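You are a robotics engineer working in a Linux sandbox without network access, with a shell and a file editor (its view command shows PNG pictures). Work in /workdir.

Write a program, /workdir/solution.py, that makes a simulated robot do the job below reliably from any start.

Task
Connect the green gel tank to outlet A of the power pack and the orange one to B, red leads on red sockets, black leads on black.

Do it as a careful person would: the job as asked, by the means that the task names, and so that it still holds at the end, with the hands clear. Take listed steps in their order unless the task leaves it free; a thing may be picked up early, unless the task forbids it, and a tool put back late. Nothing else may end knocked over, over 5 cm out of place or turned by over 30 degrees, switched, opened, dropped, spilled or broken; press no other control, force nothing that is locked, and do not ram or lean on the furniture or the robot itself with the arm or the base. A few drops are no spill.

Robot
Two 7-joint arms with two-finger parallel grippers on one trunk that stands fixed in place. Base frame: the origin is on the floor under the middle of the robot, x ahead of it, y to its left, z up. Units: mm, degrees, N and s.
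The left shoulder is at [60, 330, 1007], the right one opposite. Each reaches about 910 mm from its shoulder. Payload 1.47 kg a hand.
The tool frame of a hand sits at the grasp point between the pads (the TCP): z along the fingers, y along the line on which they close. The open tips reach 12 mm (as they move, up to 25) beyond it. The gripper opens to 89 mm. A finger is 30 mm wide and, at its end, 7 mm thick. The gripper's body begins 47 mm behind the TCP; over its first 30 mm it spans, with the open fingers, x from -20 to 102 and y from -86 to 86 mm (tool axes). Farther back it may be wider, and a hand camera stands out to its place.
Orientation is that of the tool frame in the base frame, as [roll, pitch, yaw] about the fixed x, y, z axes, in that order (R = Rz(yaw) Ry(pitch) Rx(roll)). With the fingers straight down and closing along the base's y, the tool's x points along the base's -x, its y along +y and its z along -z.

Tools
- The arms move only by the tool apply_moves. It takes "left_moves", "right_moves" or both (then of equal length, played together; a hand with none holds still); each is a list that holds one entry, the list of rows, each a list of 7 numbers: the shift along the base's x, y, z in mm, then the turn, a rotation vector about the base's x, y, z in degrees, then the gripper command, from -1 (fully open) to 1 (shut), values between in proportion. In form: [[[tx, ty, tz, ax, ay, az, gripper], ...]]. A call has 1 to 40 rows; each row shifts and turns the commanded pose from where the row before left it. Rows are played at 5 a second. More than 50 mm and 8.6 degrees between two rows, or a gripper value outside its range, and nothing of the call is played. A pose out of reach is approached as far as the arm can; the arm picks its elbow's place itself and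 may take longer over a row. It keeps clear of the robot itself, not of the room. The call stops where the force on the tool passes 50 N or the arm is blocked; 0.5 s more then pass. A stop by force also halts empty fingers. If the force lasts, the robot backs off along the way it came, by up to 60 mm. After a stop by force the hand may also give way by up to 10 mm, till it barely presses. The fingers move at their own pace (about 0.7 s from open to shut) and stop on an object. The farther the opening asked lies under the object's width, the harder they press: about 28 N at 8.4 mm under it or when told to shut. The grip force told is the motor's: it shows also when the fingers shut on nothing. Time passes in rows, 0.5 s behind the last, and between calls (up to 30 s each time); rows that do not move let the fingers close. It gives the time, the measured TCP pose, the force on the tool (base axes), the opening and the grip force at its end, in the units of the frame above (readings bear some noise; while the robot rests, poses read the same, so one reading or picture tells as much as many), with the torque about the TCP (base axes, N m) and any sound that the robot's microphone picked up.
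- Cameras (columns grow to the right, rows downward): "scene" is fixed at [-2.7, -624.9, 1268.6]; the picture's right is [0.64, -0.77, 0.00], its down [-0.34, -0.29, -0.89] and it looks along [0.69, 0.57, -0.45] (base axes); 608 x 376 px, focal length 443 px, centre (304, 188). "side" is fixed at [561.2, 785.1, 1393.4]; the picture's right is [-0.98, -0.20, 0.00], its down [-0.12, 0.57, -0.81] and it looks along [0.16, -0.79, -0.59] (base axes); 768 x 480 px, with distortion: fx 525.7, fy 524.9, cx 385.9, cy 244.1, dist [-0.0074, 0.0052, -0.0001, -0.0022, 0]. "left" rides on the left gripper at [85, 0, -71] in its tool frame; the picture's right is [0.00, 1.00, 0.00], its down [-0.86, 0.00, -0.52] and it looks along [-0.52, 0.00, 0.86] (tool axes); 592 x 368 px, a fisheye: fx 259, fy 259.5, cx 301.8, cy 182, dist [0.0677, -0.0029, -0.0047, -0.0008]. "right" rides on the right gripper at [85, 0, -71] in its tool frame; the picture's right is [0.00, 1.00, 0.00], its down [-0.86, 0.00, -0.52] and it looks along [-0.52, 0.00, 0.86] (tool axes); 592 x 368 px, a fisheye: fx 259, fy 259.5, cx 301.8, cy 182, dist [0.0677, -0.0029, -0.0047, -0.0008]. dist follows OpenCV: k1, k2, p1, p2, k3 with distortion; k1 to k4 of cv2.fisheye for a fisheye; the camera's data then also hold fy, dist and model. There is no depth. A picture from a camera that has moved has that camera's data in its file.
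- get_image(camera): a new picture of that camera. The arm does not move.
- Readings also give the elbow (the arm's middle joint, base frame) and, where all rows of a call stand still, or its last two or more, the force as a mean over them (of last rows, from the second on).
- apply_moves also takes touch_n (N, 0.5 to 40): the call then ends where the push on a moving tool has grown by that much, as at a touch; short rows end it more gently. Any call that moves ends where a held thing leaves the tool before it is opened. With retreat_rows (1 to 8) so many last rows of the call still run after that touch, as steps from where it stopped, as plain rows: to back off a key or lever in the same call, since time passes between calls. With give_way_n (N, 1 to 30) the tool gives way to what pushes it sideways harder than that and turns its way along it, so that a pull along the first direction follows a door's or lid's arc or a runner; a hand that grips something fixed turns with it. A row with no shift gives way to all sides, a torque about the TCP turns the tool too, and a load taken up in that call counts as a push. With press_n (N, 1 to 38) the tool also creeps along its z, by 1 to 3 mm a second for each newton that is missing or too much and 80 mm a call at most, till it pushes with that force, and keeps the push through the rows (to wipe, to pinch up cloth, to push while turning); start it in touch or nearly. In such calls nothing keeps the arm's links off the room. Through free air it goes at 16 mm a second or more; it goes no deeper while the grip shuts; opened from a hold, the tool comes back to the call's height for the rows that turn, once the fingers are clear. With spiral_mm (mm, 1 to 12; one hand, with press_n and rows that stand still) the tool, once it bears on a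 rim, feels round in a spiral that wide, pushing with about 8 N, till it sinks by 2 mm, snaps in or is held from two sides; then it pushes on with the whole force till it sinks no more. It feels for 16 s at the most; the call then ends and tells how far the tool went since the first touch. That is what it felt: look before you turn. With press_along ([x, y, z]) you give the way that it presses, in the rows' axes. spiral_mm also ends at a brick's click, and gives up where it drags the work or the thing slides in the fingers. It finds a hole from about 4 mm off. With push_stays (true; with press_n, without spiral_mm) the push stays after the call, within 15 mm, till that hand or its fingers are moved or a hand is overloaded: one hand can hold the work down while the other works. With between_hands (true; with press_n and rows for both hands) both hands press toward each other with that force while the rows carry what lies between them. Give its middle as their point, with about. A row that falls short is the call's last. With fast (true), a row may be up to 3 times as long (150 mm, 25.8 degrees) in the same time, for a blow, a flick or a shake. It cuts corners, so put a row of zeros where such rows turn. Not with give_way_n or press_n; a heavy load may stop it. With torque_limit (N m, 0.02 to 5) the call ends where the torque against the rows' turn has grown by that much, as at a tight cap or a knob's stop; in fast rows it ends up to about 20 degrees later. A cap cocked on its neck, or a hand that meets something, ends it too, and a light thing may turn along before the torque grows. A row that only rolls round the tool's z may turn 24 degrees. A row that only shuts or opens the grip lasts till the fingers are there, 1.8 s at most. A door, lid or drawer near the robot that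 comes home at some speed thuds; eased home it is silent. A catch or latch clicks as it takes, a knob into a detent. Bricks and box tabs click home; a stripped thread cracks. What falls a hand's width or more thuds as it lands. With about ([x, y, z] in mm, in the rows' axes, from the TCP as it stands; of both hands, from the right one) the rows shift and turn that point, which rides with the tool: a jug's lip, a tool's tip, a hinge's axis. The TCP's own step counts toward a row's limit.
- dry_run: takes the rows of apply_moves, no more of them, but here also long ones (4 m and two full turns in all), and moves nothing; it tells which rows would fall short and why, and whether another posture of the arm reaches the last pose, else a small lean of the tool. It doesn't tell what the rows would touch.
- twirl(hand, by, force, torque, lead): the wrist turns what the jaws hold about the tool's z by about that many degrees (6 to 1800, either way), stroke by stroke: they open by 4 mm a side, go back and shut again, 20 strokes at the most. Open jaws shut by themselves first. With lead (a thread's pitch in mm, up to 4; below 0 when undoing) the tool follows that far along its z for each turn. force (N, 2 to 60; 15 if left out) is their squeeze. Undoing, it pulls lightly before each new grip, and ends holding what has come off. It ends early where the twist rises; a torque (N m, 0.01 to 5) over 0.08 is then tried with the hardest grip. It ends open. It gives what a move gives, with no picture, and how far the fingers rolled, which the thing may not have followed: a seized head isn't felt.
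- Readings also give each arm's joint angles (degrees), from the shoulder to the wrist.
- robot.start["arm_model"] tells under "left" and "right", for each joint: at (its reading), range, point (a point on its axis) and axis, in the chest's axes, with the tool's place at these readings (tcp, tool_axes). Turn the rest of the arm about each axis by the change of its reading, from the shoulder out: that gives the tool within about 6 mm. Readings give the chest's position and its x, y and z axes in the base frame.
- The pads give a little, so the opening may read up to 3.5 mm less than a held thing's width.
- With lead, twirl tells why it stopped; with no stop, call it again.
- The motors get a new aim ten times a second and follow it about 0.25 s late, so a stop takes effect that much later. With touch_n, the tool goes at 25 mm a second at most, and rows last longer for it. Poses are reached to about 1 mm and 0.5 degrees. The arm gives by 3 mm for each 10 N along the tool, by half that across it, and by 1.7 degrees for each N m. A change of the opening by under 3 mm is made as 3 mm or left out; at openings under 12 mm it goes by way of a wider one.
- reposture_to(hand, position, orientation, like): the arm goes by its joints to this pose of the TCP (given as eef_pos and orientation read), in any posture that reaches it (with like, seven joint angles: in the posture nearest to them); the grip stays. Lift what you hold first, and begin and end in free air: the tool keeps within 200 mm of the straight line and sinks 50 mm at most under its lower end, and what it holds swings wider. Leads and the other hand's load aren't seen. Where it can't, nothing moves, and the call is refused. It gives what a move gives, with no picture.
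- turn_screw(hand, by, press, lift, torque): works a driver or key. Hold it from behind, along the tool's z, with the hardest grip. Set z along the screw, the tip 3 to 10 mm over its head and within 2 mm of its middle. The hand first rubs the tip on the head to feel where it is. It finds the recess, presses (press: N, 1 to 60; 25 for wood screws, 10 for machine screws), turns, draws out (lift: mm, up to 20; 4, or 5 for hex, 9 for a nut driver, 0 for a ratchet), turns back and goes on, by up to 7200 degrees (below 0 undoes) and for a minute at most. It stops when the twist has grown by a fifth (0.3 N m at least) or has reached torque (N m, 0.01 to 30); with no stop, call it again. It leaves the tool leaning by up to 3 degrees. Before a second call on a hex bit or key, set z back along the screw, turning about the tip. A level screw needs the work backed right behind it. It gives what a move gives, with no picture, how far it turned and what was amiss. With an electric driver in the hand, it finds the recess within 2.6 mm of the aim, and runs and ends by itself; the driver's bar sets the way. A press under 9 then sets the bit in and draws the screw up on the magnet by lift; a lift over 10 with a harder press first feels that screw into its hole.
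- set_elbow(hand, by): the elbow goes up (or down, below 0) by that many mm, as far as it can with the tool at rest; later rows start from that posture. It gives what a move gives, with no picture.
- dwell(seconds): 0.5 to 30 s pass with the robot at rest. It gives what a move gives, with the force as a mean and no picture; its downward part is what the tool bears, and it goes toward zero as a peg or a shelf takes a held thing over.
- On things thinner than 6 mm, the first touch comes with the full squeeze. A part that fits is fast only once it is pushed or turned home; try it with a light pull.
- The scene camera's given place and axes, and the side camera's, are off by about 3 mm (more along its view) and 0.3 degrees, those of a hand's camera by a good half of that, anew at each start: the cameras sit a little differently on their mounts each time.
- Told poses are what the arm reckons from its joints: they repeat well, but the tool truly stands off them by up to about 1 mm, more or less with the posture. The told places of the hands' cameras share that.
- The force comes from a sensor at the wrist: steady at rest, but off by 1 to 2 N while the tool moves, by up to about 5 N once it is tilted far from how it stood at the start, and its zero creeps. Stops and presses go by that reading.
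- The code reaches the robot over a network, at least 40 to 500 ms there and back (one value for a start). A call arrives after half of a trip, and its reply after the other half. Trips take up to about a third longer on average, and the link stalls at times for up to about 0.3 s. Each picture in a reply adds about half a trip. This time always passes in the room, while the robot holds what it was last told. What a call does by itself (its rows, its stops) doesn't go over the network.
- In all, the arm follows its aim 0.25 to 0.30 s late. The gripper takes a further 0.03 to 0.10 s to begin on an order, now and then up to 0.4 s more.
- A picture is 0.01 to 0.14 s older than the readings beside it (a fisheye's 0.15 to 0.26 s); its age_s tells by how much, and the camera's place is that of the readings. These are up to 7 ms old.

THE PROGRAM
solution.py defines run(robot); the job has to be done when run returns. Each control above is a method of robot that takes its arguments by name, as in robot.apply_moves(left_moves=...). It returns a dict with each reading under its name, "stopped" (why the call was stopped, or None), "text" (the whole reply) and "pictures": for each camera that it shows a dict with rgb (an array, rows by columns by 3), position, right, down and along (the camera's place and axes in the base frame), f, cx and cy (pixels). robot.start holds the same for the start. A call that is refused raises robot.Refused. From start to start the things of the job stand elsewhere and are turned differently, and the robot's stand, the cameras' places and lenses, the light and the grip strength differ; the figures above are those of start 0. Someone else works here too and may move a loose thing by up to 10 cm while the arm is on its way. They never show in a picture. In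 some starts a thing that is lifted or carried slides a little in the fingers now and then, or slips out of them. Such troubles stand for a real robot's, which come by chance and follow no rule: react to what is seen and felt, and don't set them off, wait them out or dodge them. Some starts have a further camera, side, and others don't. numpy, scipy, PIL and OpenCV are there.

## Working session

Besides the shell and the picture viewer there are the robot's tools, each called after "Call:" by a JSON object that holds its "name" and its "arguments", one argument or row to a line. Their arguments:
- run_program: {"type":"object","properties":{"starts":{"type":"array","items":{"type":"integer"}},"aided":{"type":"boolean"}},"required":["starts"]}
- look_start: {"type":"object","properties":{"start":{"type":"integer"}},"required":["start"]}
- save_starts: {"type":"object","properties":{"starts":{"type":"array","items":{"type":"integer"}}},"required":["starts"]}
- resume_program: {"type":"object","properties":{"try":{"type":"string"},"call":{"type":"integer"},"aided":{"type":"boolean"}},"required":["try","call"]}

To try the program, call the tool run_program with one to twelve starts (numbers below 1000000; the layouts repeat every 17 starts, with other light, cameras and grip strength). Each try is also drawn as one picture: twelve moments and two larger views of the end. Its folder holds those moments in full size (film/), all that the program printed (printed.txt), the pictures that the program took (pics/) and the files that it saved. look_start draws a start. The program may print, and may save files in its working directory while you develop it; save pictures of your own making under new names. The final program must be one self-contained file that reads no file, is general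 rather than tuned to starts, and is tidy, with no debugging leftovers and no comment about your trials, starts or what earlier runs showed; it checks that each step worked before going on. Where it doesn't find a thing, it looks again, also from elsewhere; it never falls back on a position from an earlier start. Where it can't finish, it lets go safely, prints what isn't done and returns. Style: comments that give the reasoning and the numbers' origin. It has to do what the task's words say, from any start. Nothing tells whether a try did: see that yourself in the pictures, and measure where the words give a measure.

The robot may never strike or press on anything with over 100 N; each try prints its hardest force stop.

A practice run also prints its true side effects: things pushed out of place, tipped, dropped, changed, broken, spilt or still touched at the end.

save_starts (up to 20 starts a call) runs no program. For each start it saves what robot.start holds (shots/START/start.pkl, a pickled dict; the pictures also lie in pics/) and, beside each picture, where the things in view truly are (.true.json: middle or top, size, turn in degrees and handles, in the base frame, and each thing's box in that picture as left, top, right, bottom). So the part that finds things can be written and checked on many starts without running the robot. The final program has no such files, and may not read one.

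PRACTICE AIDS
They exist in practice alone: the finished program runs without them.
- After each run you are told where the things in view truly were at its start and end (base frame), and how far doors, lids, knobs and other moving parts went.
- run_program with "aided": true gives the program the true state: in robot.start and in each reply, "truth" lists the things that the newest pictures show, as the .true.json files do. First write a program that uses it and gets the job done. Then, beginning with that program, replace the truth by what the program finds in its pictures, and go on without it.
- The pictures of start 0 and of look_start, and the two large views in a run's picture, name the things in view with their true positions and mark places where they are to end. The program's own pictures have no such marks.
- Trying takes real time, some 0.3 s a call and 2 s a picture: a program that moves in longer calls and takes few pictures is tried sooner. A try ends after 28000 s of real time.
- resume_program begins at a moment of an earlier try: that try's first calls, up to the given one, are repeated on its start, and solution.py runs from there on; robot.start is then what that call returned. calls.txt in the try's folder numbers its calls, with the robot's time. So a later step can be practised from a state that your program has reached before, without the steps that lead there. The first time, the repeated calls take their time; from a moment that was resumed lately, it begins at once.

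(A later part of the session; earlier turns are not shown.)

```bash
cd /workdir; mkdir -p w; cat > w/ov.py <<'E'
import pickle,json,glob,cv2,numpy as np
for cam in ['scene','left','right']:
    ims=[]
    for i in range(17):
        s=pickle.load(open(f'shots/{i}/start.pkl','rb'))
        im=s['pictures'][cam]['rgb'][:,:,::-1].copy()
        im=cv2.resize(im,(608,376))
        cv2.putText(im,str(i),(5,20),0,0.7,(0,255,255),2)
        ims.append(im)
    ims.append(np.zeros_like(im))
    for k in range(2):
        sub=ims[9*k:9*k+9]
        cv2.imwrite(f'w/ov_{cam}{k}.png',np.vstack([np.hstack(sub[3*r:3*r+3]) for r in range(3)]))
for i in range(17):
    s=pickle.load(open(f'shots/{i}/start.pkl','rb'))
    print('---',i,list(s['pictures']),s['left_eef_pos'],s['left_orientation'],s['right_eef_pos'],s['right_orientation'],s['chest position'])
    T={}
    for f in glob.glob(f'shots/{i}/pics/*.true.json'):
        for t in json.load(open(f))['things']:
            T[(t['name'],tuple(t['centre']))]=t
    for k in sorted(T):
        t=T[k]
        print('  ',t['name'],t['centre'],t.get('size',''),t.get('yaw',''),t.get('tilt',''),t.get('foot_top_z',''),t.get('corners',''), {a:b for a,b in t.items() if a not in('name','centre','size','yaw','tilt','foot_top_z','corners','box','top_z')} or '')
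E
python3 w/ov.py
```

```text
--- 0 ['scene', 'right', 'left', 'side'] [436.7, 153.6, 1035.2] [180.0, 0.0, -180.0] [370.5, -127.2, 1125.7] [179.9, 0.0, 179.9] [0.0, 0.1, 1007.0]
   black banana plug [563.0, -309.0, 746.0] [12.0, 12.0, 58.0] -86.0 90 [740.0, 752.0]  
   black banana plug [566.0, -353.0, 746.0] [12.0, 12.0, 58.0] -86.0 90 [740.0, 752.0]  
   black banana plug [630.0, 289.0, 746.0] [12.0, 12.0, 58.0] -91.0 90 [740.0, 752.0]  
   black banana plug [631.0, 335.0, 746.0] [12.0, 12.0, 58.0] -91.0 90 [740.0, 752.0]  
   black lead [717.0, -321.0, 742.0]     [[593.0, -352.0, 746.0], [822.0, -332.0, 742.0], [825.0, -297.0, 742.0], [590.0, -307.0, 746.0]] 
   black lead [784.0, 311.0, 742.0]     [[657.0, 289.0, 746.0], [895.0, 296.0, 742.0], [895.0, 328.0, 742.0], [658.0, 334.0, 746.0]] 
   electrophoresis tank [670.0, 157.0, 780.0] [216.0, 110.0, 81.0] 178.0 0 [740.0, 821.0]  
   gel power pack [719.0, -16.0, 787.0] [190.0, 150.0, 94.0] -87.0 0 [740.0, 834.0]  
   red banana plug [556.0, 248.0, 746.0] [12.0, 12.0, 58.0] -91.0 90 [740.0, 752.0]  
   red banana plug [557.0, 293.0, 746.0] [12.0, 12.0, 58.0] -91.0 90 [740.0, 752.0]  
   red banana plug [579.0, -471.0, 746.0] [12.0, 12.0, 58.0] -110.0 90 [738.0, 753.0]  
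   red banana plug [594.0, -429.0, 746.0] [12.0, 12.0, 58.0] -111.0 90 [738.0, 753.0]  
   red lead [707.0, 269.0, 743.0]     [[802.0, 238.0, 743.0], [803.0, 292.0, 746.0], [584.0, 293.0, 746.0], [583.0, 248.0, 746.0]] 
   red lead [731.0, -494.0, 731.0]     [[839.0, -526.0, 703.0], [840.0, -519.0, 720.0], [619.0, -438.0, 746.0], [604.0, -480.0, 746.0]] 
--- 1 ['scene', 'right', 'left', 'side'] [449.3, 109.0, 1047.1] [-180.0, 0.0, 179.8] [408.6, -216.6, 1041.4] [-180.0, 0.1, -179.8] [0.1, 0.2, 1006.9]
   black banana plug [600.0, -409.0, 746.0] [12.0, 12.0, 58.0] -88.0 90 [739.0, 753.0]  
   black banana plug [605.0, -451.0, 746.0] [12.0, 12.0, 58.0] -78.0 90 [739.0, 753.0]  
   black banana plug [657.0, 361.0, 746.0] [12.0, 12.0, 58.0] -76.0 90 [740.0, 752.0]  
   black banana plug [667.0, 317.0, 746.0] [12.0, 12.0, 58.0] -76.0 90 [740.0, 752.0]  
   black lead [754.0, -416.0, 743.0]     [[632.0, -445.0, 746.0], [863.0, -423.0, 744.0], [862.0, -392.0, 742.0], [627.0, -408.0, 746.0]] 
   black lead [811.0, 375.0, 742.0]     [[694.0, 323.0, 746.0], [922.0, 389.0, 742.0], [915.0, 419.0, 742.0], [683.0, 367.0, 746.0]] 
   electrophoresis tank [676.0, -319.0, 780.0] [216.0, 110.0, 81.0] -179.0 0 [740.0, 821.0]  
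   electrophoresis tank [678.0, 60.0, 780.0] [216.0, 110.0, 81.0] 174.0 0 [740.0, 821.0]  
   gel power pack [725.0, -131.0, 787.0] [190.0, 150.0, 94.0] -91.0 0 [740.0, 834.0]  
   red banana plug [610.0, 201.0, 746.0] [12.0, 12.0, 58.0] -86.0 90 [740.0, 752.0]  
   red banana plug [613.0, 156.0, 746.0] [12.0, 12.0, 58.0] -86.0 90 [740.0, 752.0]  
   red banana plug [683.0, -505.0, 746.0] [12.0, 12.0, 58.0] -55.0 90 [738.0, 753.0]  
   red banana plug [706.0, -541.0, 746.0] [12.0, 12.0, 58.0] -48.0 90 [738.0, 753.0]  
   red lead [764.0, 190.0, 742.0]     [[640.0, 158.0, 746.0], [873.0, 182.0, 742.0], [868.0, 215.0, 742.0], [637.0, 203.0, 746.0]] 
   red lead [814.0, -428.0, 745.0]     [[726.0, -523.0, 746.0], [911.0, -369.0, 748.0], [891.0, -345.0, 743.0], [705.0, -489.0, 746.0]] 
--- 2 ['scene', 'right', 'left', 'side'] [354.2, 166.2, 1126.1] [-179.9, 0.1, 179.9] [412.0, -209.1, 1075.3] [-180.0, 0.0, -179.9] [-0.0, 0.0, 1007.0]
   black banana plug [575.0, 343.0, 746.0] [12.0, 12.0, 58.0] -112.0 90 [740.0, 752.0]  
   black banana plug [593.0, 387.0, 746.0] [12.0, 12.0, 58.0] -110.0 90 [739.0, 753.0]  
   black banana plug [625.0, -318.0, 746.0] [12.0, 12.0, 58.0] -109.0 90 [740.0, 752.0]  
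   black banana plug [640.0, -276.0, 746.0] [12.0, 12.0, 58.0] -109.0 90 [740.0, 752.0]  
   black lead [728.0, 312.0, 744.0]     [[827.0, 261.0, 743.0], [839.0, 290.0, 742.0], [619.0, 378.0, 746.0], [600.0, 333.0, 746.0]] 
   black lead [777.0, -348.0, 742.0]     [[873.0, -398.0, 742.0], [886.0, -369.0, 742.0], [666.0, -285.0, 746.0], [651.0, -327.0, 746.0]] 
   electrophoresis tank [666.0, -187.0, 780.0] [216.0, 110.0, 81.0] -179.0 0 [740.0, 821.0]  
   red banana plug [565.0, -455.0, 746.0] [12.0, 12.0, 58.0] -121.0 90 [738.0, 753.0]  
   red banana plug [588.0, -416.0, 746.0] [12.0, 12.0, 58.0] -121.0 90 [738.0, 753.0]  
   red banana plug [636.0, 300.0, 746.0] [12.0, 12.0, 58.0] -87.0 90 [740.0, 752.0]  
   red banana plug [637.0, 260.0, 746.0] [12.0, 12.0, 58.0] -83.0 90 [739.0, 753.0]  
   red lead [710.0, -502.0, 727.0]     [[809.0, -546.0, 687.0], [814.0, -540.0, 704.0], [611.0, -430.0, 746.0], [588.0, -469.0, 746.0]] 
   red lead [787.0, 304.0, 743.0]     [[664.0, 263.0, 746.0], [897.0, 311.0, 744.0], [889.0, 341.0, 742.0], [663.0, 301.0, 746.0]] 
--- 3 ['scene', 'right', 'left', 'side'] [417.1, 201.1, 1055.5] [-180.0, 0.0, -180.0] [370.6, -126.2, 1105.0] [180.0, 0.0, -180.0] [0.1, 0.1, 1007.1]
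   black banana plug [606.0, 417.0, 746.0] [12.0, 12.0, 58.0] -97.0 90 [740.0, 752.0]  
   black banana plug [611.0, 462.0, 746.0] [12.0, 12.0, 58.0] -97.0 90 [740.0, 752.0]  
   black banana plug [642.0, -301.0, 746.0] [12.0, 12.0, 58.0] -91.0 90 [740.0, 752.0]  
   black banana plug [643.0, -257.0, 746.0] [12.0, 12.0, 58.0] -91.0 90 [740.0, 752.0]  
   black lead [761.0, 421.0, 742.0]     [[870.0, 395.0, 742.0], [874.0, 426.0, 742.0], [638.0, 458.0, 746.0], [633.0, 413.0, 746.0]] 
   black lead [796.0, -281.0, 742.0]     [[669.0, -302.0, 746.0], [903.0, -298.0, 742.0], [906.0, -267.0, 742.0], [670.0, -257.0, 746.0]] 
   electrophoresis tank [652.0, -147.0, 780.0] [216.0, 110.0, 81.0] -179.0 0 [740.0, 821.0]  
   electrophoresis tank [679.0, 215.0, 780.0] [216.0, 110.0, 81.0] -177.0 0 [740.0, 821.0]  
   gel power pack [721.0, 40.0, 787.0] [190.0, 150.0, 94.0] -90.0 0 [740.0, 834.0]  
   red banana plug [588.0, -349.0, 746.0] [12.0, 12.0, 58.0] -87.0 90 [740.0, 752.0]  
   red banana plug [591.0, -394.0, 746.0] [12.0, 12.0, 58.0] -87.0 90 [740.0, 752.0]  
   red banana plug [650.0, 323.0, 746.0] [12.0, 12.0, 58.0] -91.0 90 [740.0, 752.0]  
   red banana plug [651.0, 368.0, 746.0] [12.0, 12.0, 58.0] -91.0 90 [740.0, 752.0]  
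   red lead [742.0, -363.0, 742.0]     [[618.0, -392.0, 746.0], [854.0, -374.0, 742.0], [851.0, -339.0, 742.0], [615.0, -348.0, 746.0]] 
   red lead [803.0, 343.0, 742.0]     [[677.0, 323.0, 746.0], [912.0, 326.0, 742.0], [909.0, 360.0, 742.0], [678.0, 368.0, 746.0]] 
--- 4 ['scene', 'right', 'left', 'side'] [441.5, 139.8, 1028.8] [-179.9, 0.0, -180.0] [418.1, -197.8, 1057.6] [180.0, 0.0, 179.9] [-0.2, 0.0, 1007.0]
   black banana plug [637.0, 399.0, 746.0] [12.0, 12.0, 58.0] -79.0 90 [740.0, 752.0]  
   black banana plug [645.0, 355.0, 746.0] [12.0, 12.0, 58.0] -79.0 90 [740.0, 752.0]  
   black banana plug [663.0, -325.0, 746.0] [12.0, 12.0, 58.0] -69.0 90 [740.0, 752.0]  
   black banana plug [679.0, -367.0, 746.0] [12.0, 12.0, 58.0] -69.0 90 [740.0, 752.0]  
   black lead [791.0, 406.0, 742.0]     [[671.0, 360.0, 746.0], [903.0, 414.0, 742.0], [897.0, 445.0, 742.0], [663.0, 404.0, 746.0]] 
   black lead [814.0, -291.0, 742.0]     [[705.0, -357.0, 746.0], [918.0, -269.0, 742.0], [910.0, -235.0, 742.0], [688.0, -315.0, 746.0]] 
   electrophoresis tank [657.0, 166.0, 780.0] [216.0, 110.0, 81.0] 178.0 0 [740.0, 821.0]  
   electrophoresis tank [662.0, -198.0, 780.0] [216.0, 110.0, 81.0] -175.0 0 [740.0, 821.0]  
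   gel power pack [731.0, -18.0, 787.0] [190.0, 150.0, 94.0] -89.0 0 [740.0, 834.0]  
   red banana plug [551.0, 274.0, 746.0] [12.0, 12.0, 58.0] -90.0 90 [740.0, 752.0]  
   red banana plug [551.0, 319.0, 746.0] [12.0, 12.0, 58.0] -90.0 90 [740.0, 752.0]  
   red banana plug [570.0, -388.0, 746.0] [12.0, 12.0, 58.0] -60.0 90 [740.0, 752.0]  
   red banana plug [592.0, -427.0, 746.0] [12.0, 12.0, 58.0] -60.0 90 [740.0, 752.0]  
   red lead [704.0, 297.0, 742.0]     [[578.0, 274.0, 746.0], [813.0, 281.0, 742.0], [809.0, 315.0, 742.0], [578.0, 319.0, 746.0]] 
   red lead [726.0, -394.0, 742.0]     [[835.0, -416.0, 742.0], [837.0, -386.0, 742.0], [593.0, -374.0, 746.0], [616.0, -413.0, 746.0]] 
--- 5 ['scene', 'right', 'left', 'side'] [421.5, 190.8, 1053.9] [180.0, 0.1, -180.0] [368.4, -132.1, 1121.5] [180.0, 0.1, 180.0] [-0.1, 0.0, 1007.1]
   black banana plug [639.0, 385.0, 746.0] [12.0, 12.0, 58.0] -75.0 90 [740.0, 752.0]  
   black banana plug [651.0, 342.0, 746.0] [12.0, 12.0, 58.0] -75.0 90 [740.0, 752.0]  
   black banana plug [661.0, -329.0, 746.0] [12.0, 12.0, 58.0] -79.0 90 [740.0, 752.0]  
   black banana plug [669.0, -373.0, 746.0] [12.0, 12.0, 58.0] -79.0 90 [740.0, 752.0]  
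   black lead [793.0, 404.0, 742.0]     [[677.0, 349.0, 746.0], [902.0, 416.0, 742.0], [896.0, 450.0, 742.0], [665.0, 392.0, 746.0]] 
   black lead [815.0, -323.0, 742.0]     [[696.0, -368.0, 746.0], [923.0, -317.0, 742.0], [920.0, -286.0, 742.0], [687.0, -324.0, 746.0]] 
   electrophoresis tank [667.0, 163.0, 780.0] [216.0, 110.0, 81.0] 179.0 0 [740.0, 821.0]  
   red banana plug [551.0, 301.0, 746.0] [12.0, 12.0, 58.0] -70.0 90 [740.0, 752.0]  
   red banana plug [567.0, 258.0, 746.0] [12.0, 12.0, 58.0] -70.0 90 [740.0, 752.0]  
   red banana plug [572.0, -412.0, 746.0] [12.0, 12.0, 58.0] -84.0 90 [740.0, 752.0]  
   red banana plug [577.0, -457.0, 746.0] [12.0, 12.0, 58.0] -84.0 90 [740.0, 752.0]  
   red lead [708.0, 306.0, 742.0]     [[592.0, 268.0, 746.0], [818.0, 302.0, 742.0], [810.0, 335.0, 742.0], [577.0, 310.0, 746.0]] 
   red lead [727.0, -418.0, 742.0]     [[604.0, -454.0, 746.0], [839.0, -424.0, 742.0], [834.0, -389.0, 742.0], [599.0, -409.0, 746.0]] 
--- 6 ['scene', 'right', 'left', 'side'] [432.7, 164.9, 1063.7] [-179.9, 0.0, 180.0] [350.9, -174.9, 1126.6] [180.0, 0.0, 179.9] [-0.0, 0.0, 1006.9]
   black banana plug [634.0, 399.0, 746.0] [12.0, 12.0, 58.0] -101.0 90 [740.0, 752.0]  
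   black banana plug [642.0, -280.0, 746.0] [12.0, 12.0, 58.0] -87.0 90 [739.0, 753.0]  
   black banana plug [643.0, 443.0, 746.0] [12.0, 12.0, 58.0] -101.0 90 [740.0, 752.0]  
   black banana plug [646.0, -325.0, 746.0] [12.0, 12.0, 58.0] -82.0 90 [738.0, 753.0]  
   black lead [788.0, 391.0, 742.0]     [[892.0, 354.0, 742.0], [901.0, 387.0, 742.0], [669.0, 437.0, 746.0], [660.0, 393.0, 746.0]] 
   black lead [796.0, -291.0, 744.0]     [[673.0, -321.0, 746.0], [902.0, -302.0, 746.0], [904.0, -267.0, 742.0], [669.0, -278.0, 746.0]] 
   electrophoresis tank [672.0, 156.0, 780.0] [216.0, 110.0, 81.0] 175.0 0 [740.0, 821.0]  
   gel power pack [731.0, -25.0, 787.0] [190.0, 150.0, 94.0] -87.0 0 [740.0, 834.0]  
   red banana plug [548.0, 313.0, 746.0] [12.0, 12.0, 58.0] -83.0 90 [740.0, 752.0]  
   red banana plug [554.0, 269.0, 746.0] [12.0, 12.0, 58.0] -83.0 90 [740.0, 752.0]  
   red banana plug [644.0, -385.0, 746.0] [12.0, 12.0, 58.0] -82.0 90 [740.0, 752.0]  
   red banana plug [665.0, -423.0, 746.0] [12.0, 12.0, 58.0] -70.0 90 [740.0, 752.0]  
   red lead [703.0, 311.0, 742.0]     [[581.0, 272.0, 746.0], [812.0, 309.0, 742.0], [805.0, 343.0, 742.0], [575.0, 317.0, 746.0]] 
   red lead [796.0, -349.0, 742.0]     [[690.0, -414.0, 746.0], [901.0, -309.0, 742.0], [886.0, -282.0, 742.0], [671.0, -382.0, 746.0]] 
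--- 7 ['scene', 'right', 'left', 'side'] [332.8, 206.4, 1129.1] [-180.0, 0.0, 180.0] [444.7, -128.0, 1034.5] [-180.0, 0.0, 180.0] [-0.1, -0.0, 1007.0]
   black banana plug [560.0, -198.0, 746.0] [12.0, 12.0, 58.0] -81.0 90 [740.0, 752.0]  
   black banana plug [566.0, -242.0, 746.0] [12.0, 12.0, 58.0] -81.0 90 [740.0, 752.0]  
   black banana plug [597.0, 520.0, 746.0] [12.0, 12.0, 58.0] -86.0 90 [740.0, 752.0]  
   black banana plug [600.0, 475.0, 746.0] [12.0, 12.0, 58.0] -86.0 90 [740.0, 752.0]  
   black lead [714.0, -197.0, 742.0]     [[593.0, -238.0, 746.0], [820.0, -199.0, 742.0], [820.0, -164.0, 742.0], [586.0, -194.0, 746.0]] 
   black lead [752.0, 507.0, 742.0]     [[627.0, 477.0, 746.0], [861.0, 498.0, 742.0], [862.0, 533.0, 742.0], [624.0, 522.0, 746.0]] 
   electrophoresis tank [662.0, -108.0, 780.0] [216.0, 110.0, 81.0] -177.0 0 [740.0, 821.0]  
   gel power pack [728.0, 71.0, 787.0] [190.0, 150.0, 94.0] -91.0 0 [740.0, 834.0]  
   red banana plug [561.0, 368.0, 746.0] [12.0, 12.0, 58.0] -100.0 90 [740.0, 752.0]  
   red banana plug [569.0, 412.0, 746.0] [12.0, 12.0, 58.0] -100.0 90 [740.0, 752.0]  
   red banana plug [641.0, -369.0, 746.0] [12.0, 12.0, 58.0] -90.0 90 [740.0, 752.0]  
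   red banana plug [641.0, -324.0, 746.0] [12.0, 12.0, 58.0] -90.0 90 [740.0, 752.0]  
   red lead [716.0, 362.0, 742.0]     [[819.0, 328.0, 742.0], [822.0, 361.0, 742.0], [596.0, 407.0, 746.0], [588.0, 363.0, 746.0]] 
   red lead [794.0, -348.0, 742.0]     [[668.0, -370.0, 746.0], [904.0, -367.0, 742.0], [904.0, -332.0, 742.0], [668.0, -324.0, 746.0]] 
--- 8 ['scene', 'right', 'left', 'side'] [362.5, 146.8, 1105.2] [-179.9, 0.0, 179.9] [355.7, -163.9, 1091.8] [180.0, 0.0, -180.0] [0.2, -0.0, 1006.9]
   black banana plug [605.0, 368.0, 746.0] [12.0, 12.0, 58.0] -114.0 90 [740.0, 752.0]  
   black banana plug [613.0, -307.0, 746.0] [12.0, 12.0, 58.0] -74.0 90 [739.0, 753.0]  
   black banana plug [624.0, 409.0, 746.0] [12.0, 12.0, 58.0] -114.0 90 [740.0, 752.0]  
   black banana plug [625.0, -351.0, 746.0] [12.0, 12.0, 58.0] -74.0 90 [740.0, 752.0]  
   black lead [754.0, 325.0, 742.0]     [[846.0, 265.0, 742.0], [863.0, 296.0, 742.0], [649.0, 397.0, 746.0], [630.0, 356.0, 746.0]] 
   black lead [766.0, -288.0, 743.0]     [[651.0, -344.0, 746.0], [872.0, -277.0, 742.0], [868.0, -243.0, 742.0], [639.0, -300.0, 746.0]] 
   electrophoresis tank [643.0, 170.0, 781.0] [216.0, 110.0, 81.0] -175.0 0 [740.0, 821.0]  
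   electrophoresis tank [659.0, -205.0, 781.0] [216.0, 110.0, 81.0] 175.0 0 [740.0, 821.0]  
   red banana plug [565.0, 272.0, 746.0] [12.0, 12.0, 58.0] -102.0 90 [740.0, 752.0]  
   red banana plug [569.0, -405.0, 746.0] [12.0, 12.0, 58.0] -68.0 90 [740.0, 752.0]  
   red banana plug [574.0, 316.0, 746.0] [12.0, 12.0, 58.0] -102.0 90 [740.0, 752.0]  
   red banana plug [586.0, -446.0, 746.0] [12.0, 12.0, 58.0] -68.0 90 [740.0, 752.0]  
   red lead [719.0, -368.0, 742.0]     [[611.0, -436.0, 746.0], [828.0, -342.0, 742.0], [814.0, -310.0, 742.0], [594.0, -395.0, 746.0]] 
   red lead [719.0, 261.0, 742.0]     [[821.0, 223.0, 742.0], [826.0, 257.0, 742.0], [601.0, 310.0, 746.0], [591.0, 266.0, 746.0]] 
--- 9 ['scene', 'right', 'left', 'side'] [430.7, 169.7, 1051.0] [-180.0, 0.0, -179.9] [359.2, -156.4, 1123.3] [180.0, 0.1, 180.0] [-0.1, -0.2, 1007.0]
   black banana plug [571.0, 350.0, 746.0] [12.0, 12.0, 58.0] -96.0 90 [740.0, 752.0]  
   black banana plug [575.0, 395.0, 746.0] [12.0, 12.0, 58.0] -96.0 90 [740.0, 752.0]  
   black banana plug [649.0, -305.0, 746.0] [12.0, 12.0, 58.0] -80.0 90 [740.0, 752.0]  
   black banana plug [657.0, -349.0, 746.0] [12.0, 12.0, 58.0] -80.0 90 [740.0, 752.0]  
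   black lead [725.0, 358.0, 742.0]     [[832.0, 331.0, 742.0], [838.0, 365.0, 742.0], [602.0, 392.0, 746.0], [598.0, 347.0, 746.0]] 
   black lead [803.0, -300.0, 742.0]     [[683.0, -344.0, 746.0], [909.0, -299.0, 742.0], [909.0, -265.0, 742.0], [675.0, -300.0, 746.0]] 
   electrophoresis tank [666.0, 159.0, 780.0] [216.0, 110.0, 81.0] -175.0 0 [740.0, 821.0]  
   gel power pack [730.0, -32.0, 787.0] [190.0, 150.0, 94.0] -93.0 0 [740.0, 834.0]  
   red banana plug [557.0, -362.0, 746.0] [12.0, 12.0, 58.0] -86.0 90 [740.0, 752.0]  
   red banana plug [560.0, -407.0, 746.0] [12.0, 12.0, 58.0] -86.0 90 [740.0, 752.0]  
   red banana plug [594.0, 266.0, 746.0] [12.0, 12.0, 58.0] -102.0 90 [740.0, 752.0]  
   red banana plug [603.0, 310.0, 746.0] [12.0, 12.0, 58.0] -102.0 90 [740.0, 752.0]  
   red lead [710.0, -396.0, 742.0]     [[817.0, -429.0, 742.0], [821.0, -395.0, 742.0], [584.0, -360.0, 746.0], [587.0, -405.0, 746.0]] 
   red lead [748.0, 257.0, 742.0]     [[851.0, 220.0, 742.0], [855.0, 254.0, 742.0], [629.0, 305.0, 746.0], [620.0, 261.0, 746.0]] 
--- 10 ['scene', 'right', 'left', 'side'] [440.9, 141.0, 1056.3] [-180.0, 0.1, 179.9] [344.8, -611.8, 1115.5] [-179.9, 0.0, 179.9] [0.1, -0.0, 1007.0]
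   black banana plug [626.0, 421.0, 746.0] [12.0, 12.0, 58.0] -86.0 90 [740.0, 752.0]  
   black banana plug [629.0, 376.0, 746.0] [12.0, 12.0, 58.0] -86.0 90 [740.0, 752.0]  
   black banana plug [661.0, -316.0, 746.0] [12.0, 12.0, 58.0] -73.0 90 [740.0, 752.0]  
   black banana plug [674.0, -358.0, 746.0] [12.0, 12.0, 58.0] -73.0 90 [740.0, 752.0]  
   black lead [780.0, 408.0, 742.0]     [[656.0, 378.0, 746.0], [890.0, 399.0, 742.0], [890.0, 434.0, 742.0], [653.0, 423.0, 746.0]] 
   black lead [814.0, -291.0, 742.0]     [[700.0, -350.0, 746.0], [920.0, -274.0, 742.0], [914.0, -243.0, 742.0], [687.0, -308.0, 746.0]] 
   chilled aluminium block [595.0, -812.0, 880.0] [145.0, 49.0, 24.0] -176.0 0 [868.0, 892.0]  
   electrophoresis tank [645.0, 154.0, 780.0] [216.0, 110.0, 81.0] 180.0 0 [740.0, 821.0]  
   foam box [595.0, -812.0, 892.0] [240.0, 150.0, 85.0] -176.0 0 [850.0, 935.0]  
   gel power pack [713.0, -30.0, 787.0] [190.0, 150.0, 94.0] -95.0 0 [740.0, 834.0]  
   red banana plug [583.0, -437.0, 746.0] [12.0, 12.0, 58.0] -108.0 90 [740.0, 752.0]  
   red banana plug [596.0, -394.0, 746.0] [12.0, 12.0, 58.0] -108.0 90 [740.0, 752.0]  
   red banana plug [653.0, 251.0, 746.0] [12.0, 12.0, 58.0] -93.0 90 [740.0, 752.0]  
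   red banana plug [655.0, 296.0, 746.0] [12.0, 12.0, 58.0] -93.0 90 [740.0, 752.0]  
   red lead [735.0, -462.0, 742.0]     [[835.0, -513.0, 742.0], [845.0, -479.0, 742.0], [622.0, -403.0, 746.0], [608.0, -445.0, 746.0]] 
   red lead [806.0, 266.0, 742.0]     [[914.0, 245.0, 742.0], [912.0, 279.0, 742.0], [682.0, 295.0, 746.0], [680.0, 250.0, 746.0]] 
--- 11 ['scene', 'right', 'left', 'side'] [415.4, 203.4, 1089.6] [180.0, 0.1, -180.0] [410.2, -214.7, 1074.3] [-180.0, 0.0, 179.9] [0.1, 0.0, 1007.0]
   black banana plug [645.0, 421.0, 746.0] [12.0, 12.0, 58.0] -89.0 90 [740.0, 752.0]  
   black banana plug [646.0, 376.0, 746.0] [12.0, 12.0, 58.0] -82.0 90 [740.0, 752.0]  
   black banana plug [667.0, -323.0, 746.0] [12.0, 12.0, 58.0] -62.0 90 [740.0, 752.0]  
   black banana plug [688.0, -363.0, 746.0] [12.0, 12.0, 58.0] -62.0 90 [740.0, 752.0]  
   black lead [798.0, 404.0, 742.0]     [[672.0, 380.0, 746.0], [910.0, 390.0, 742.0], [909.0, 422.0, 742.0], [672.0, 422.0, 746.0]] 
   black lead [812.0, -270.0, 742.0]     [[712.0, -350.0, 746.0], [912.0, -236.0, 742.0], [901.0, -204.0, 742.0], [690.0, -310.0, 746.0]] 
   electrophoresis tank [654.0, -207.0, 780.0] [216.0, 110.0, 81.0] 174.0 0 [740.0, 821.0]  
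   electrophoresis tank [682.0, 159.0, 780.0] [216.0, 110.0, 81.0] 175.0 0 [740.0, 821.0]  
   red banana plug [600.0, -432.0, 746.0] [12.0, 12.0, 58.0] -98.0 90 [740.0, 752.0]  
   red banana plug [606.0, -388.0, 746.0] [12.0, 12.0, 58.0] -98.0 90 [740.0, 752.0]  
   red banana plug [652.0, 314.0, 746.0] [12.0, 12.0, 58.0] -74.0 90 [738.0, 753.0]  
   red banana plug [668.0, 271.0, 746.0] [12.0, 12.0, 58.0] -69.0 90 [739.0, 753.0]  
   red lead [755.0, -431.0, 742.0]     [[862.0, -464.0, 742.0], [866.0, -429.0, 742.0], [633.0, -391.0, 746.0], [627.0, -436.0, 746.0]] 
   red lead [805.0, 341.0, 743.0]     [[693.0, 281.0, 746.0], [913.0, 361.0, 743.0], [898.0, 391.0, 747.0], [678.0, 321.0, 746.0]] 
--- 12 ['scene', 'right', 'left', 'side'] [439.3, 145.0, 1042.9] [180.0, 0.0, 179.9] [411.1, -213.6, 1057.8] [-180.0, 0.1, 179.9] [0.2, 0.1, 1007.2]
   black banana plug [551.0, 249.0, 746.0] [12.0, 12.0, 58.0] -93.0 90 [740.0, 752.0]  
   black banana plug [554.0, 294.0, 746.0] [12.0, 12.0, 58.0] -93.0 90 [740.0, 752.0]  
   black banana plug [605.0, -308.0, 746.0] [12.0, 12.0, 58.0] -86.0 90 [740.0, 752.0]  
   black banana plug [608.0, -353.0, 746.0] [12.0, 12.0, 58.0] -86.0 90 [740.0, 752.0]  
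   black lead [705.0, 264.0, 742.0]     [[813.0, 243.0, 742.0], [818.0, 277.0, 742.0], [580.0, 293.0, 746.0], [578.0, 248.0, 746.0]] 
   black lead [759.0, -318.0, 742.0]     [[635.0, -351.0, 746.0], [867.0, -325.0, 742.0], [867.0, -293.0, 742.0], [632.0, -306.0, 746.0]] 
   electrophoresis tank [665.0, 165.0, 780.0] [216.0, 110.0, 81.0] 180.0 0 [740.0, 821.0]  
   electrophoresis tank [687.0, -201.0, 780.0] [216.0, 110.0, 81.0] 174.0 0 [740.0, 821.0]  
   gel power pack [724.0, -19.0, 787.0] [190.0, 150.0, 94.0] -84.0 0 [740.0, 834.0]  
   red banana plug [645.0, -462.0, 746.0] [12.0, 12.0, 58.0] -92.0 90 [740.0, 752.0]  
   red banana plug [646.0, -417.0, 746.0] [12.0, 12.0, 58.0] -92.0 90 [740.0, 752.0]  
   red banana plug [667.0, 310.0, 746.0] [12.0, 12.0, 58.0] -64.0 90 [740.0, 752.0]  
   red banana plug [687.0, 270.0, 746.0] [12.0, 12.0, 58.0] -64.0 90 [740.0, 752.0]  
   red lead [799.0, -446.0, 742.0]     [[908.0, -468.0, 742.0], [909.0, -433.0, 742.0], [673.0, -418.0, 746.0], [671.0, -463.0, 746.0]] 
   red lead [814.0, 358.0, 742.0]     [[711.0, 282.0, 746.0], [918.0, 392.0, 742.0], [900.0, 421.0, 742.0], [691.0, 322.0, 746.0]] 
--- 13 ['scene', 'right', 'left', 'side'] [434.0, 161.6, 1041.3] [180.0, 0.0, 180.0] [420.3, -193.3, 1042.3] [-180.0, 0.0, 179.9] [-0.0, 0.1, 1006.8]
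   black banana plug [645.0, 402.0, 746.0] [12.0, 12.0, 58.0] -120.0 90 [740.0, 752.0]  
   black banana plug [662.0, -314.0, 746.0] [12.0, 12.0, 58.0] -88.0 90 [740.0, 752.0]  
   black banana plug [663.0, -359.0, 746.0] [12.0, 12.0, 58.0] -88.0 90 [740.0, 752.0]  
   black banana plug [668.0, 441.0, 746.0] [12.0, 12.0, 58.0] -120.0 90 [740.0, 752.0]  
   black lead [789.0, 344.0, 742.0]     [[874.0, 276.0, 742.0], [894.0, 304.0, 742.0], [691.0, 427.0, 746.0], [668.0, 388.0, 746.0]] 
   black lead [815.0, -332.0, 742.0]     [[690.0, -358.0, 746.0], [923.0, -343.0, 742.0], [925.0, -312.0, 742.0], [689.0, -313.0, 746.0]] 
   electrophoresis tank [640.0, 163.0, 781.0] [216.0, 110.0, 81.0] -178.0 0 [740.0, 821.0]  
   electrophoresis tank [681.0, -202.0, 780.0] [216.0, 110.0, 81.0] -174.0 0 [740.0, 821.0]  
   gel power pack [728.0, -21.0, 787.0] [190.0, 150.0, 94.0] -91.0 0 [740.0, 834.0]  
   red banana plug [557.0, 256.0, 746.0] [12.0, 12.0, 58.0] -103.0 90 [740.0, 752.0]  
   red banana plug [564.0, -403.0, 746.0] [12.0, 12.0, 58.0] -96.0 90 [740.0, 752.0]  
   red banana plug [567.0, 300.0, 746.0] [12.0, 12.0, 58.0] -103.0 90 [740.0, 752.0]  
   red banana plug [569.0, -358.0, 746.0] [12.0, 12.0, 58.0] -96.0 90 [740.0, 752.0]  
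   red lead [711.0, 244.0, 742.0]     [[813.0, 205.0, 742.0], [818.0, 239.0, 742.0], [593.0, 294.0, 746.0], [583.0, 250.0, 746.0]] 
   red lead [719.0, -398.0, 742.0]     [[827.0, -428.0, 742.0], [830.0, -393.0, 742.0], [596.0, -361.0, 746.0], [591.0, -406.0, 746.0]] 
--- 14 ['scene', 'right', 'left', 'side'] [412.7, 209.2, 1093.1] [-180.0, 0.0, 179.9] [436.3, -154.9, 1071.8] [179.9, 0.1, 179.9] [-0.0, 0.1, 1006.9]
   black banana plug [609.0, 422.0, 746.0] [12.0, 12.0, 58.0] -64.0 90 [740.0, 752.0]  
   black banana plug [629.0, 382.0, 746.0] [12.0, 12.0, 58.0] -64.0 90 [740.0, 752.0]  
   black banana plug [643.0, -310.0, 746.0] [12.0, 12.0, 58.0] -96.0 90 [738.0, 753.0]  
   black banana plug [660.0, -346.0, 746.0] [12.0, 12.0, 58.0] -86.0 90 [738.0, 753.0]  
   black lead [757.0, 469.0, 742.0]     [[653.0, 394.0, 746.0], [863.0, 507.0, 742.0], [849.0, 535.0, 742.0], [634.0, 434.0, 746.0]] 
   black lead [803.0, -320.0, 745.0]     [[687.0, -344.0, 746.0], [910.0, -321.0, 742.0], [907.0, -287.0, 748.0], [670.0, -312.0, 746.0]] 
   electrophoresis tank [659.0, 161.0, 781.0] [216.0, 110.0, 81.0] -178.0 0 [740.0, 821.0]  
   electrophoresis tank [686.0, -192.0, 780.0] [216.0, 110.0, 81.0] -174.0 0 [740.0, 821.0]  
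   gel power pack [725.0, -13.0, 787.0] [190.0, 150.0, 94.0] -91.0 0 [740.0, 834.0]  
   red banana plug [616.0, 261.0, 746.0] [12.0, 12.0, 58.0] -108.0 90 [739.0, 753.0]  
   red banana plug [622.0, -409.0, 746.0] [12.0, 12.0, 58.0] -75.0 90 [738.0, 753.0]  
   red banana plug [630.0, 304.0, 746.0] [12.0, 12.0, 58.0] -108.0 90 [740.0, 752.0]  
   red banana plug [636.0, -449.0, 746.0] [12.0, 12.0, 58.0] -65.0 90 [740.0, 752.0]  
   red lead [767.0, -363.0, 743.0]     [[661.0, -437.0, 746.0], [872.0, -321.0, 742.0], [856.0, -294.0, 743.0], [648.0, -402.0, 746.0]] 
   red lead [769.0, 236.0, 742.0]     [[867.0, 188.0, 742.0], [875.0, 221.0, 742.0], [656.0, 296.0, 746.0], [642.0, 252.0, 746.0]] 
--- 15 ['scene', 'right', 'left', 'side'] [417.7, 198.2, 1035.4] [-180.0, -0.1, 179.9] [423.1, -188.1, 1076.7] [-179.9, 0.0, 179.9] [0.1, -0.1, 1007.1]
   black banana plug [556.0, -309.0, 746.0] [12.0, 12.0, 58.0] -66.0 90 [740.0, 752.0]  
   black banana plug [574.0, -350.0, 746.0] [12.0, 12.0, 58.0] -66.0 90 [740.0, 752.0]  
   black banana plug [578.0, 377.0, 746.0] [12.0, 12.0, 58.0] -103.0 90 [740.0, 752.0]  
   black banana plug [587.0, 421.0, 746.0] [12.0, 12.0, 58.0] -103.0 90 [740.0, 752.0]  
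   black lead [705.0, -267.0, 742.0]     [[599.0, -339.0, 746.0], [807.0, -240.0, 742.0], [798.0, -206.0, 742.0], [581.0, -298.0, 746.0]] 
   black lead [732.0, 366.0, 742.0]     [[838.0, 329.0, 742.0], [845.0, 360.0, 742.0], [614.0, 416.0, 746.0], [604.0, 371.0, 746.0]] 
   electrophoresis tank [650.0, 147.0, 780.0] [216.0, 110.0, 81.0] -179.0 0 [740.0, 821.0]  
   electrophoresis tank [686.0, -206.0, 781.0] [216.0, 110.0, 81.0] -176.0 0 [740.0, 822.0]  
   gel power pack [720.0, -26.0, 787.0] [190.0, 150.0, 94.0] -89.0 0 [740.0, 834.0]  
   red banana plug [641.0, 264.0, 746.0] [12.0, 12.0, 58.0] -96.0 90 [740.0, 752.0]  
   red banana plug [645.0, 309.0, 746.0] [12.0, 12.0, 58.0] -96.0 90 [740.0, 752.0]  
   red banana plug [651.0, -397.0, 746.0] [12.0, 12.0, 58.0] -67.0 90 [740.0, 752.0]  
   red banana plug [669.0, -439.0, 746.0] [12.0, 12.0, 58.0] -67.0 90 [740.0, 752.0]  
   red lead [795.0, 270.0, 742.0]     [[901.0, 242.0, 742.0], [901.0, 276.0, 742.0], [672.0, 306.0, 746.0], [667.0, 261.0, 746.0]] 
   red lead [801.0, -358.0, 742.0]     [[694.0, -428.0, 746.0], [910.0, -331.0, 742.0], [896.0, -299.0, 742.0], [676.0, -387.0, 746.0]] 
--- 16 ['scene', 'right', 'left', 'side'] [348.7, 177.3, 1111.8] [-180.0, 0.0, 179.9] [429.9, -172.0, 1045.4] [180.0, 0.1, 179.9] [-0.1, -0.1, 1007.0]
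   black banana plug [627.0, -253.0, 746.0] [12.0, 12.0, 58.0] -71.0 90 [739.0, 753.0]  
   black banana plug [642.0, -296.0, 746.0] [12.0, 12.0, 58.0] -71.0 90 [740.0, 752.0]  
   black banana plug [651.0, 463.0, 746.0] [12.0, 12.0, 58.0] -120.0 90 [739.0, 753.0]  
   black banana plug [699.0, 498.0, 746.0] [12.0, 12.0, 58.0] -114.0 90 [738.0, 753.0]  
   black lead [779.0, -225.0, 742.0]     [[667.0, -287.0, 746.0], [883.0, -207.0, 742.0], [877.0, -173.0, 742.0], [652.0, -244.0, 746.0]] 
   black lead [804.0, 400.0, 744.0]     [[884.0, 319.0, 742.0], [899.0, 347.0, 742.0], [723.0, 487.0, 746.0], [674.0, 449.0, 746.0]] 
   electrophoresis tank [664.0, -156.0, 781.0] [216.0, 110.0, 81.0] -179.0 0 [740.0, 821.0]  
   gel power pack [711.0, 21.0, 787.0] [190.0, 150.0, 94.0] -97.0 0 [740.0, 834.0]  
   red banana plug [588.0, -410.0, 746.0] [12.0, 12.0, 58.0] -95.0 90 [740.0, 752.0]  
   red banana plug [592.0, -365.0, 746.0] [12.0, 12.0, 58.0] -95.0 90 [740.0, 752.0]  
   red banana plug [604.0, 352.0, 746.0] [12.0, 12.0, 58.0] -63.0 90 [740.0, 752.0]  
   red banana plug [625.0, 311.0, 746.0] [12.0, 12.0, 58.0] -63.0 90 [740.0, 752.0]  
   red lead [743.0, -402.0, 742.0]     [[851.0, -429.0, 742.0], [854.0, -394.0, 742.0], [619.0, -368.0, 746.0], [615.0, -412.0, 746.0]] 
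   red lead [749.0, 405.0, 742.0]     [[649.0, 324.0, 746.0], [850.0, 444.0, 742.0], [832.0, 473.0, 742.0], [628.0, 364.0, 746.0]] 
```

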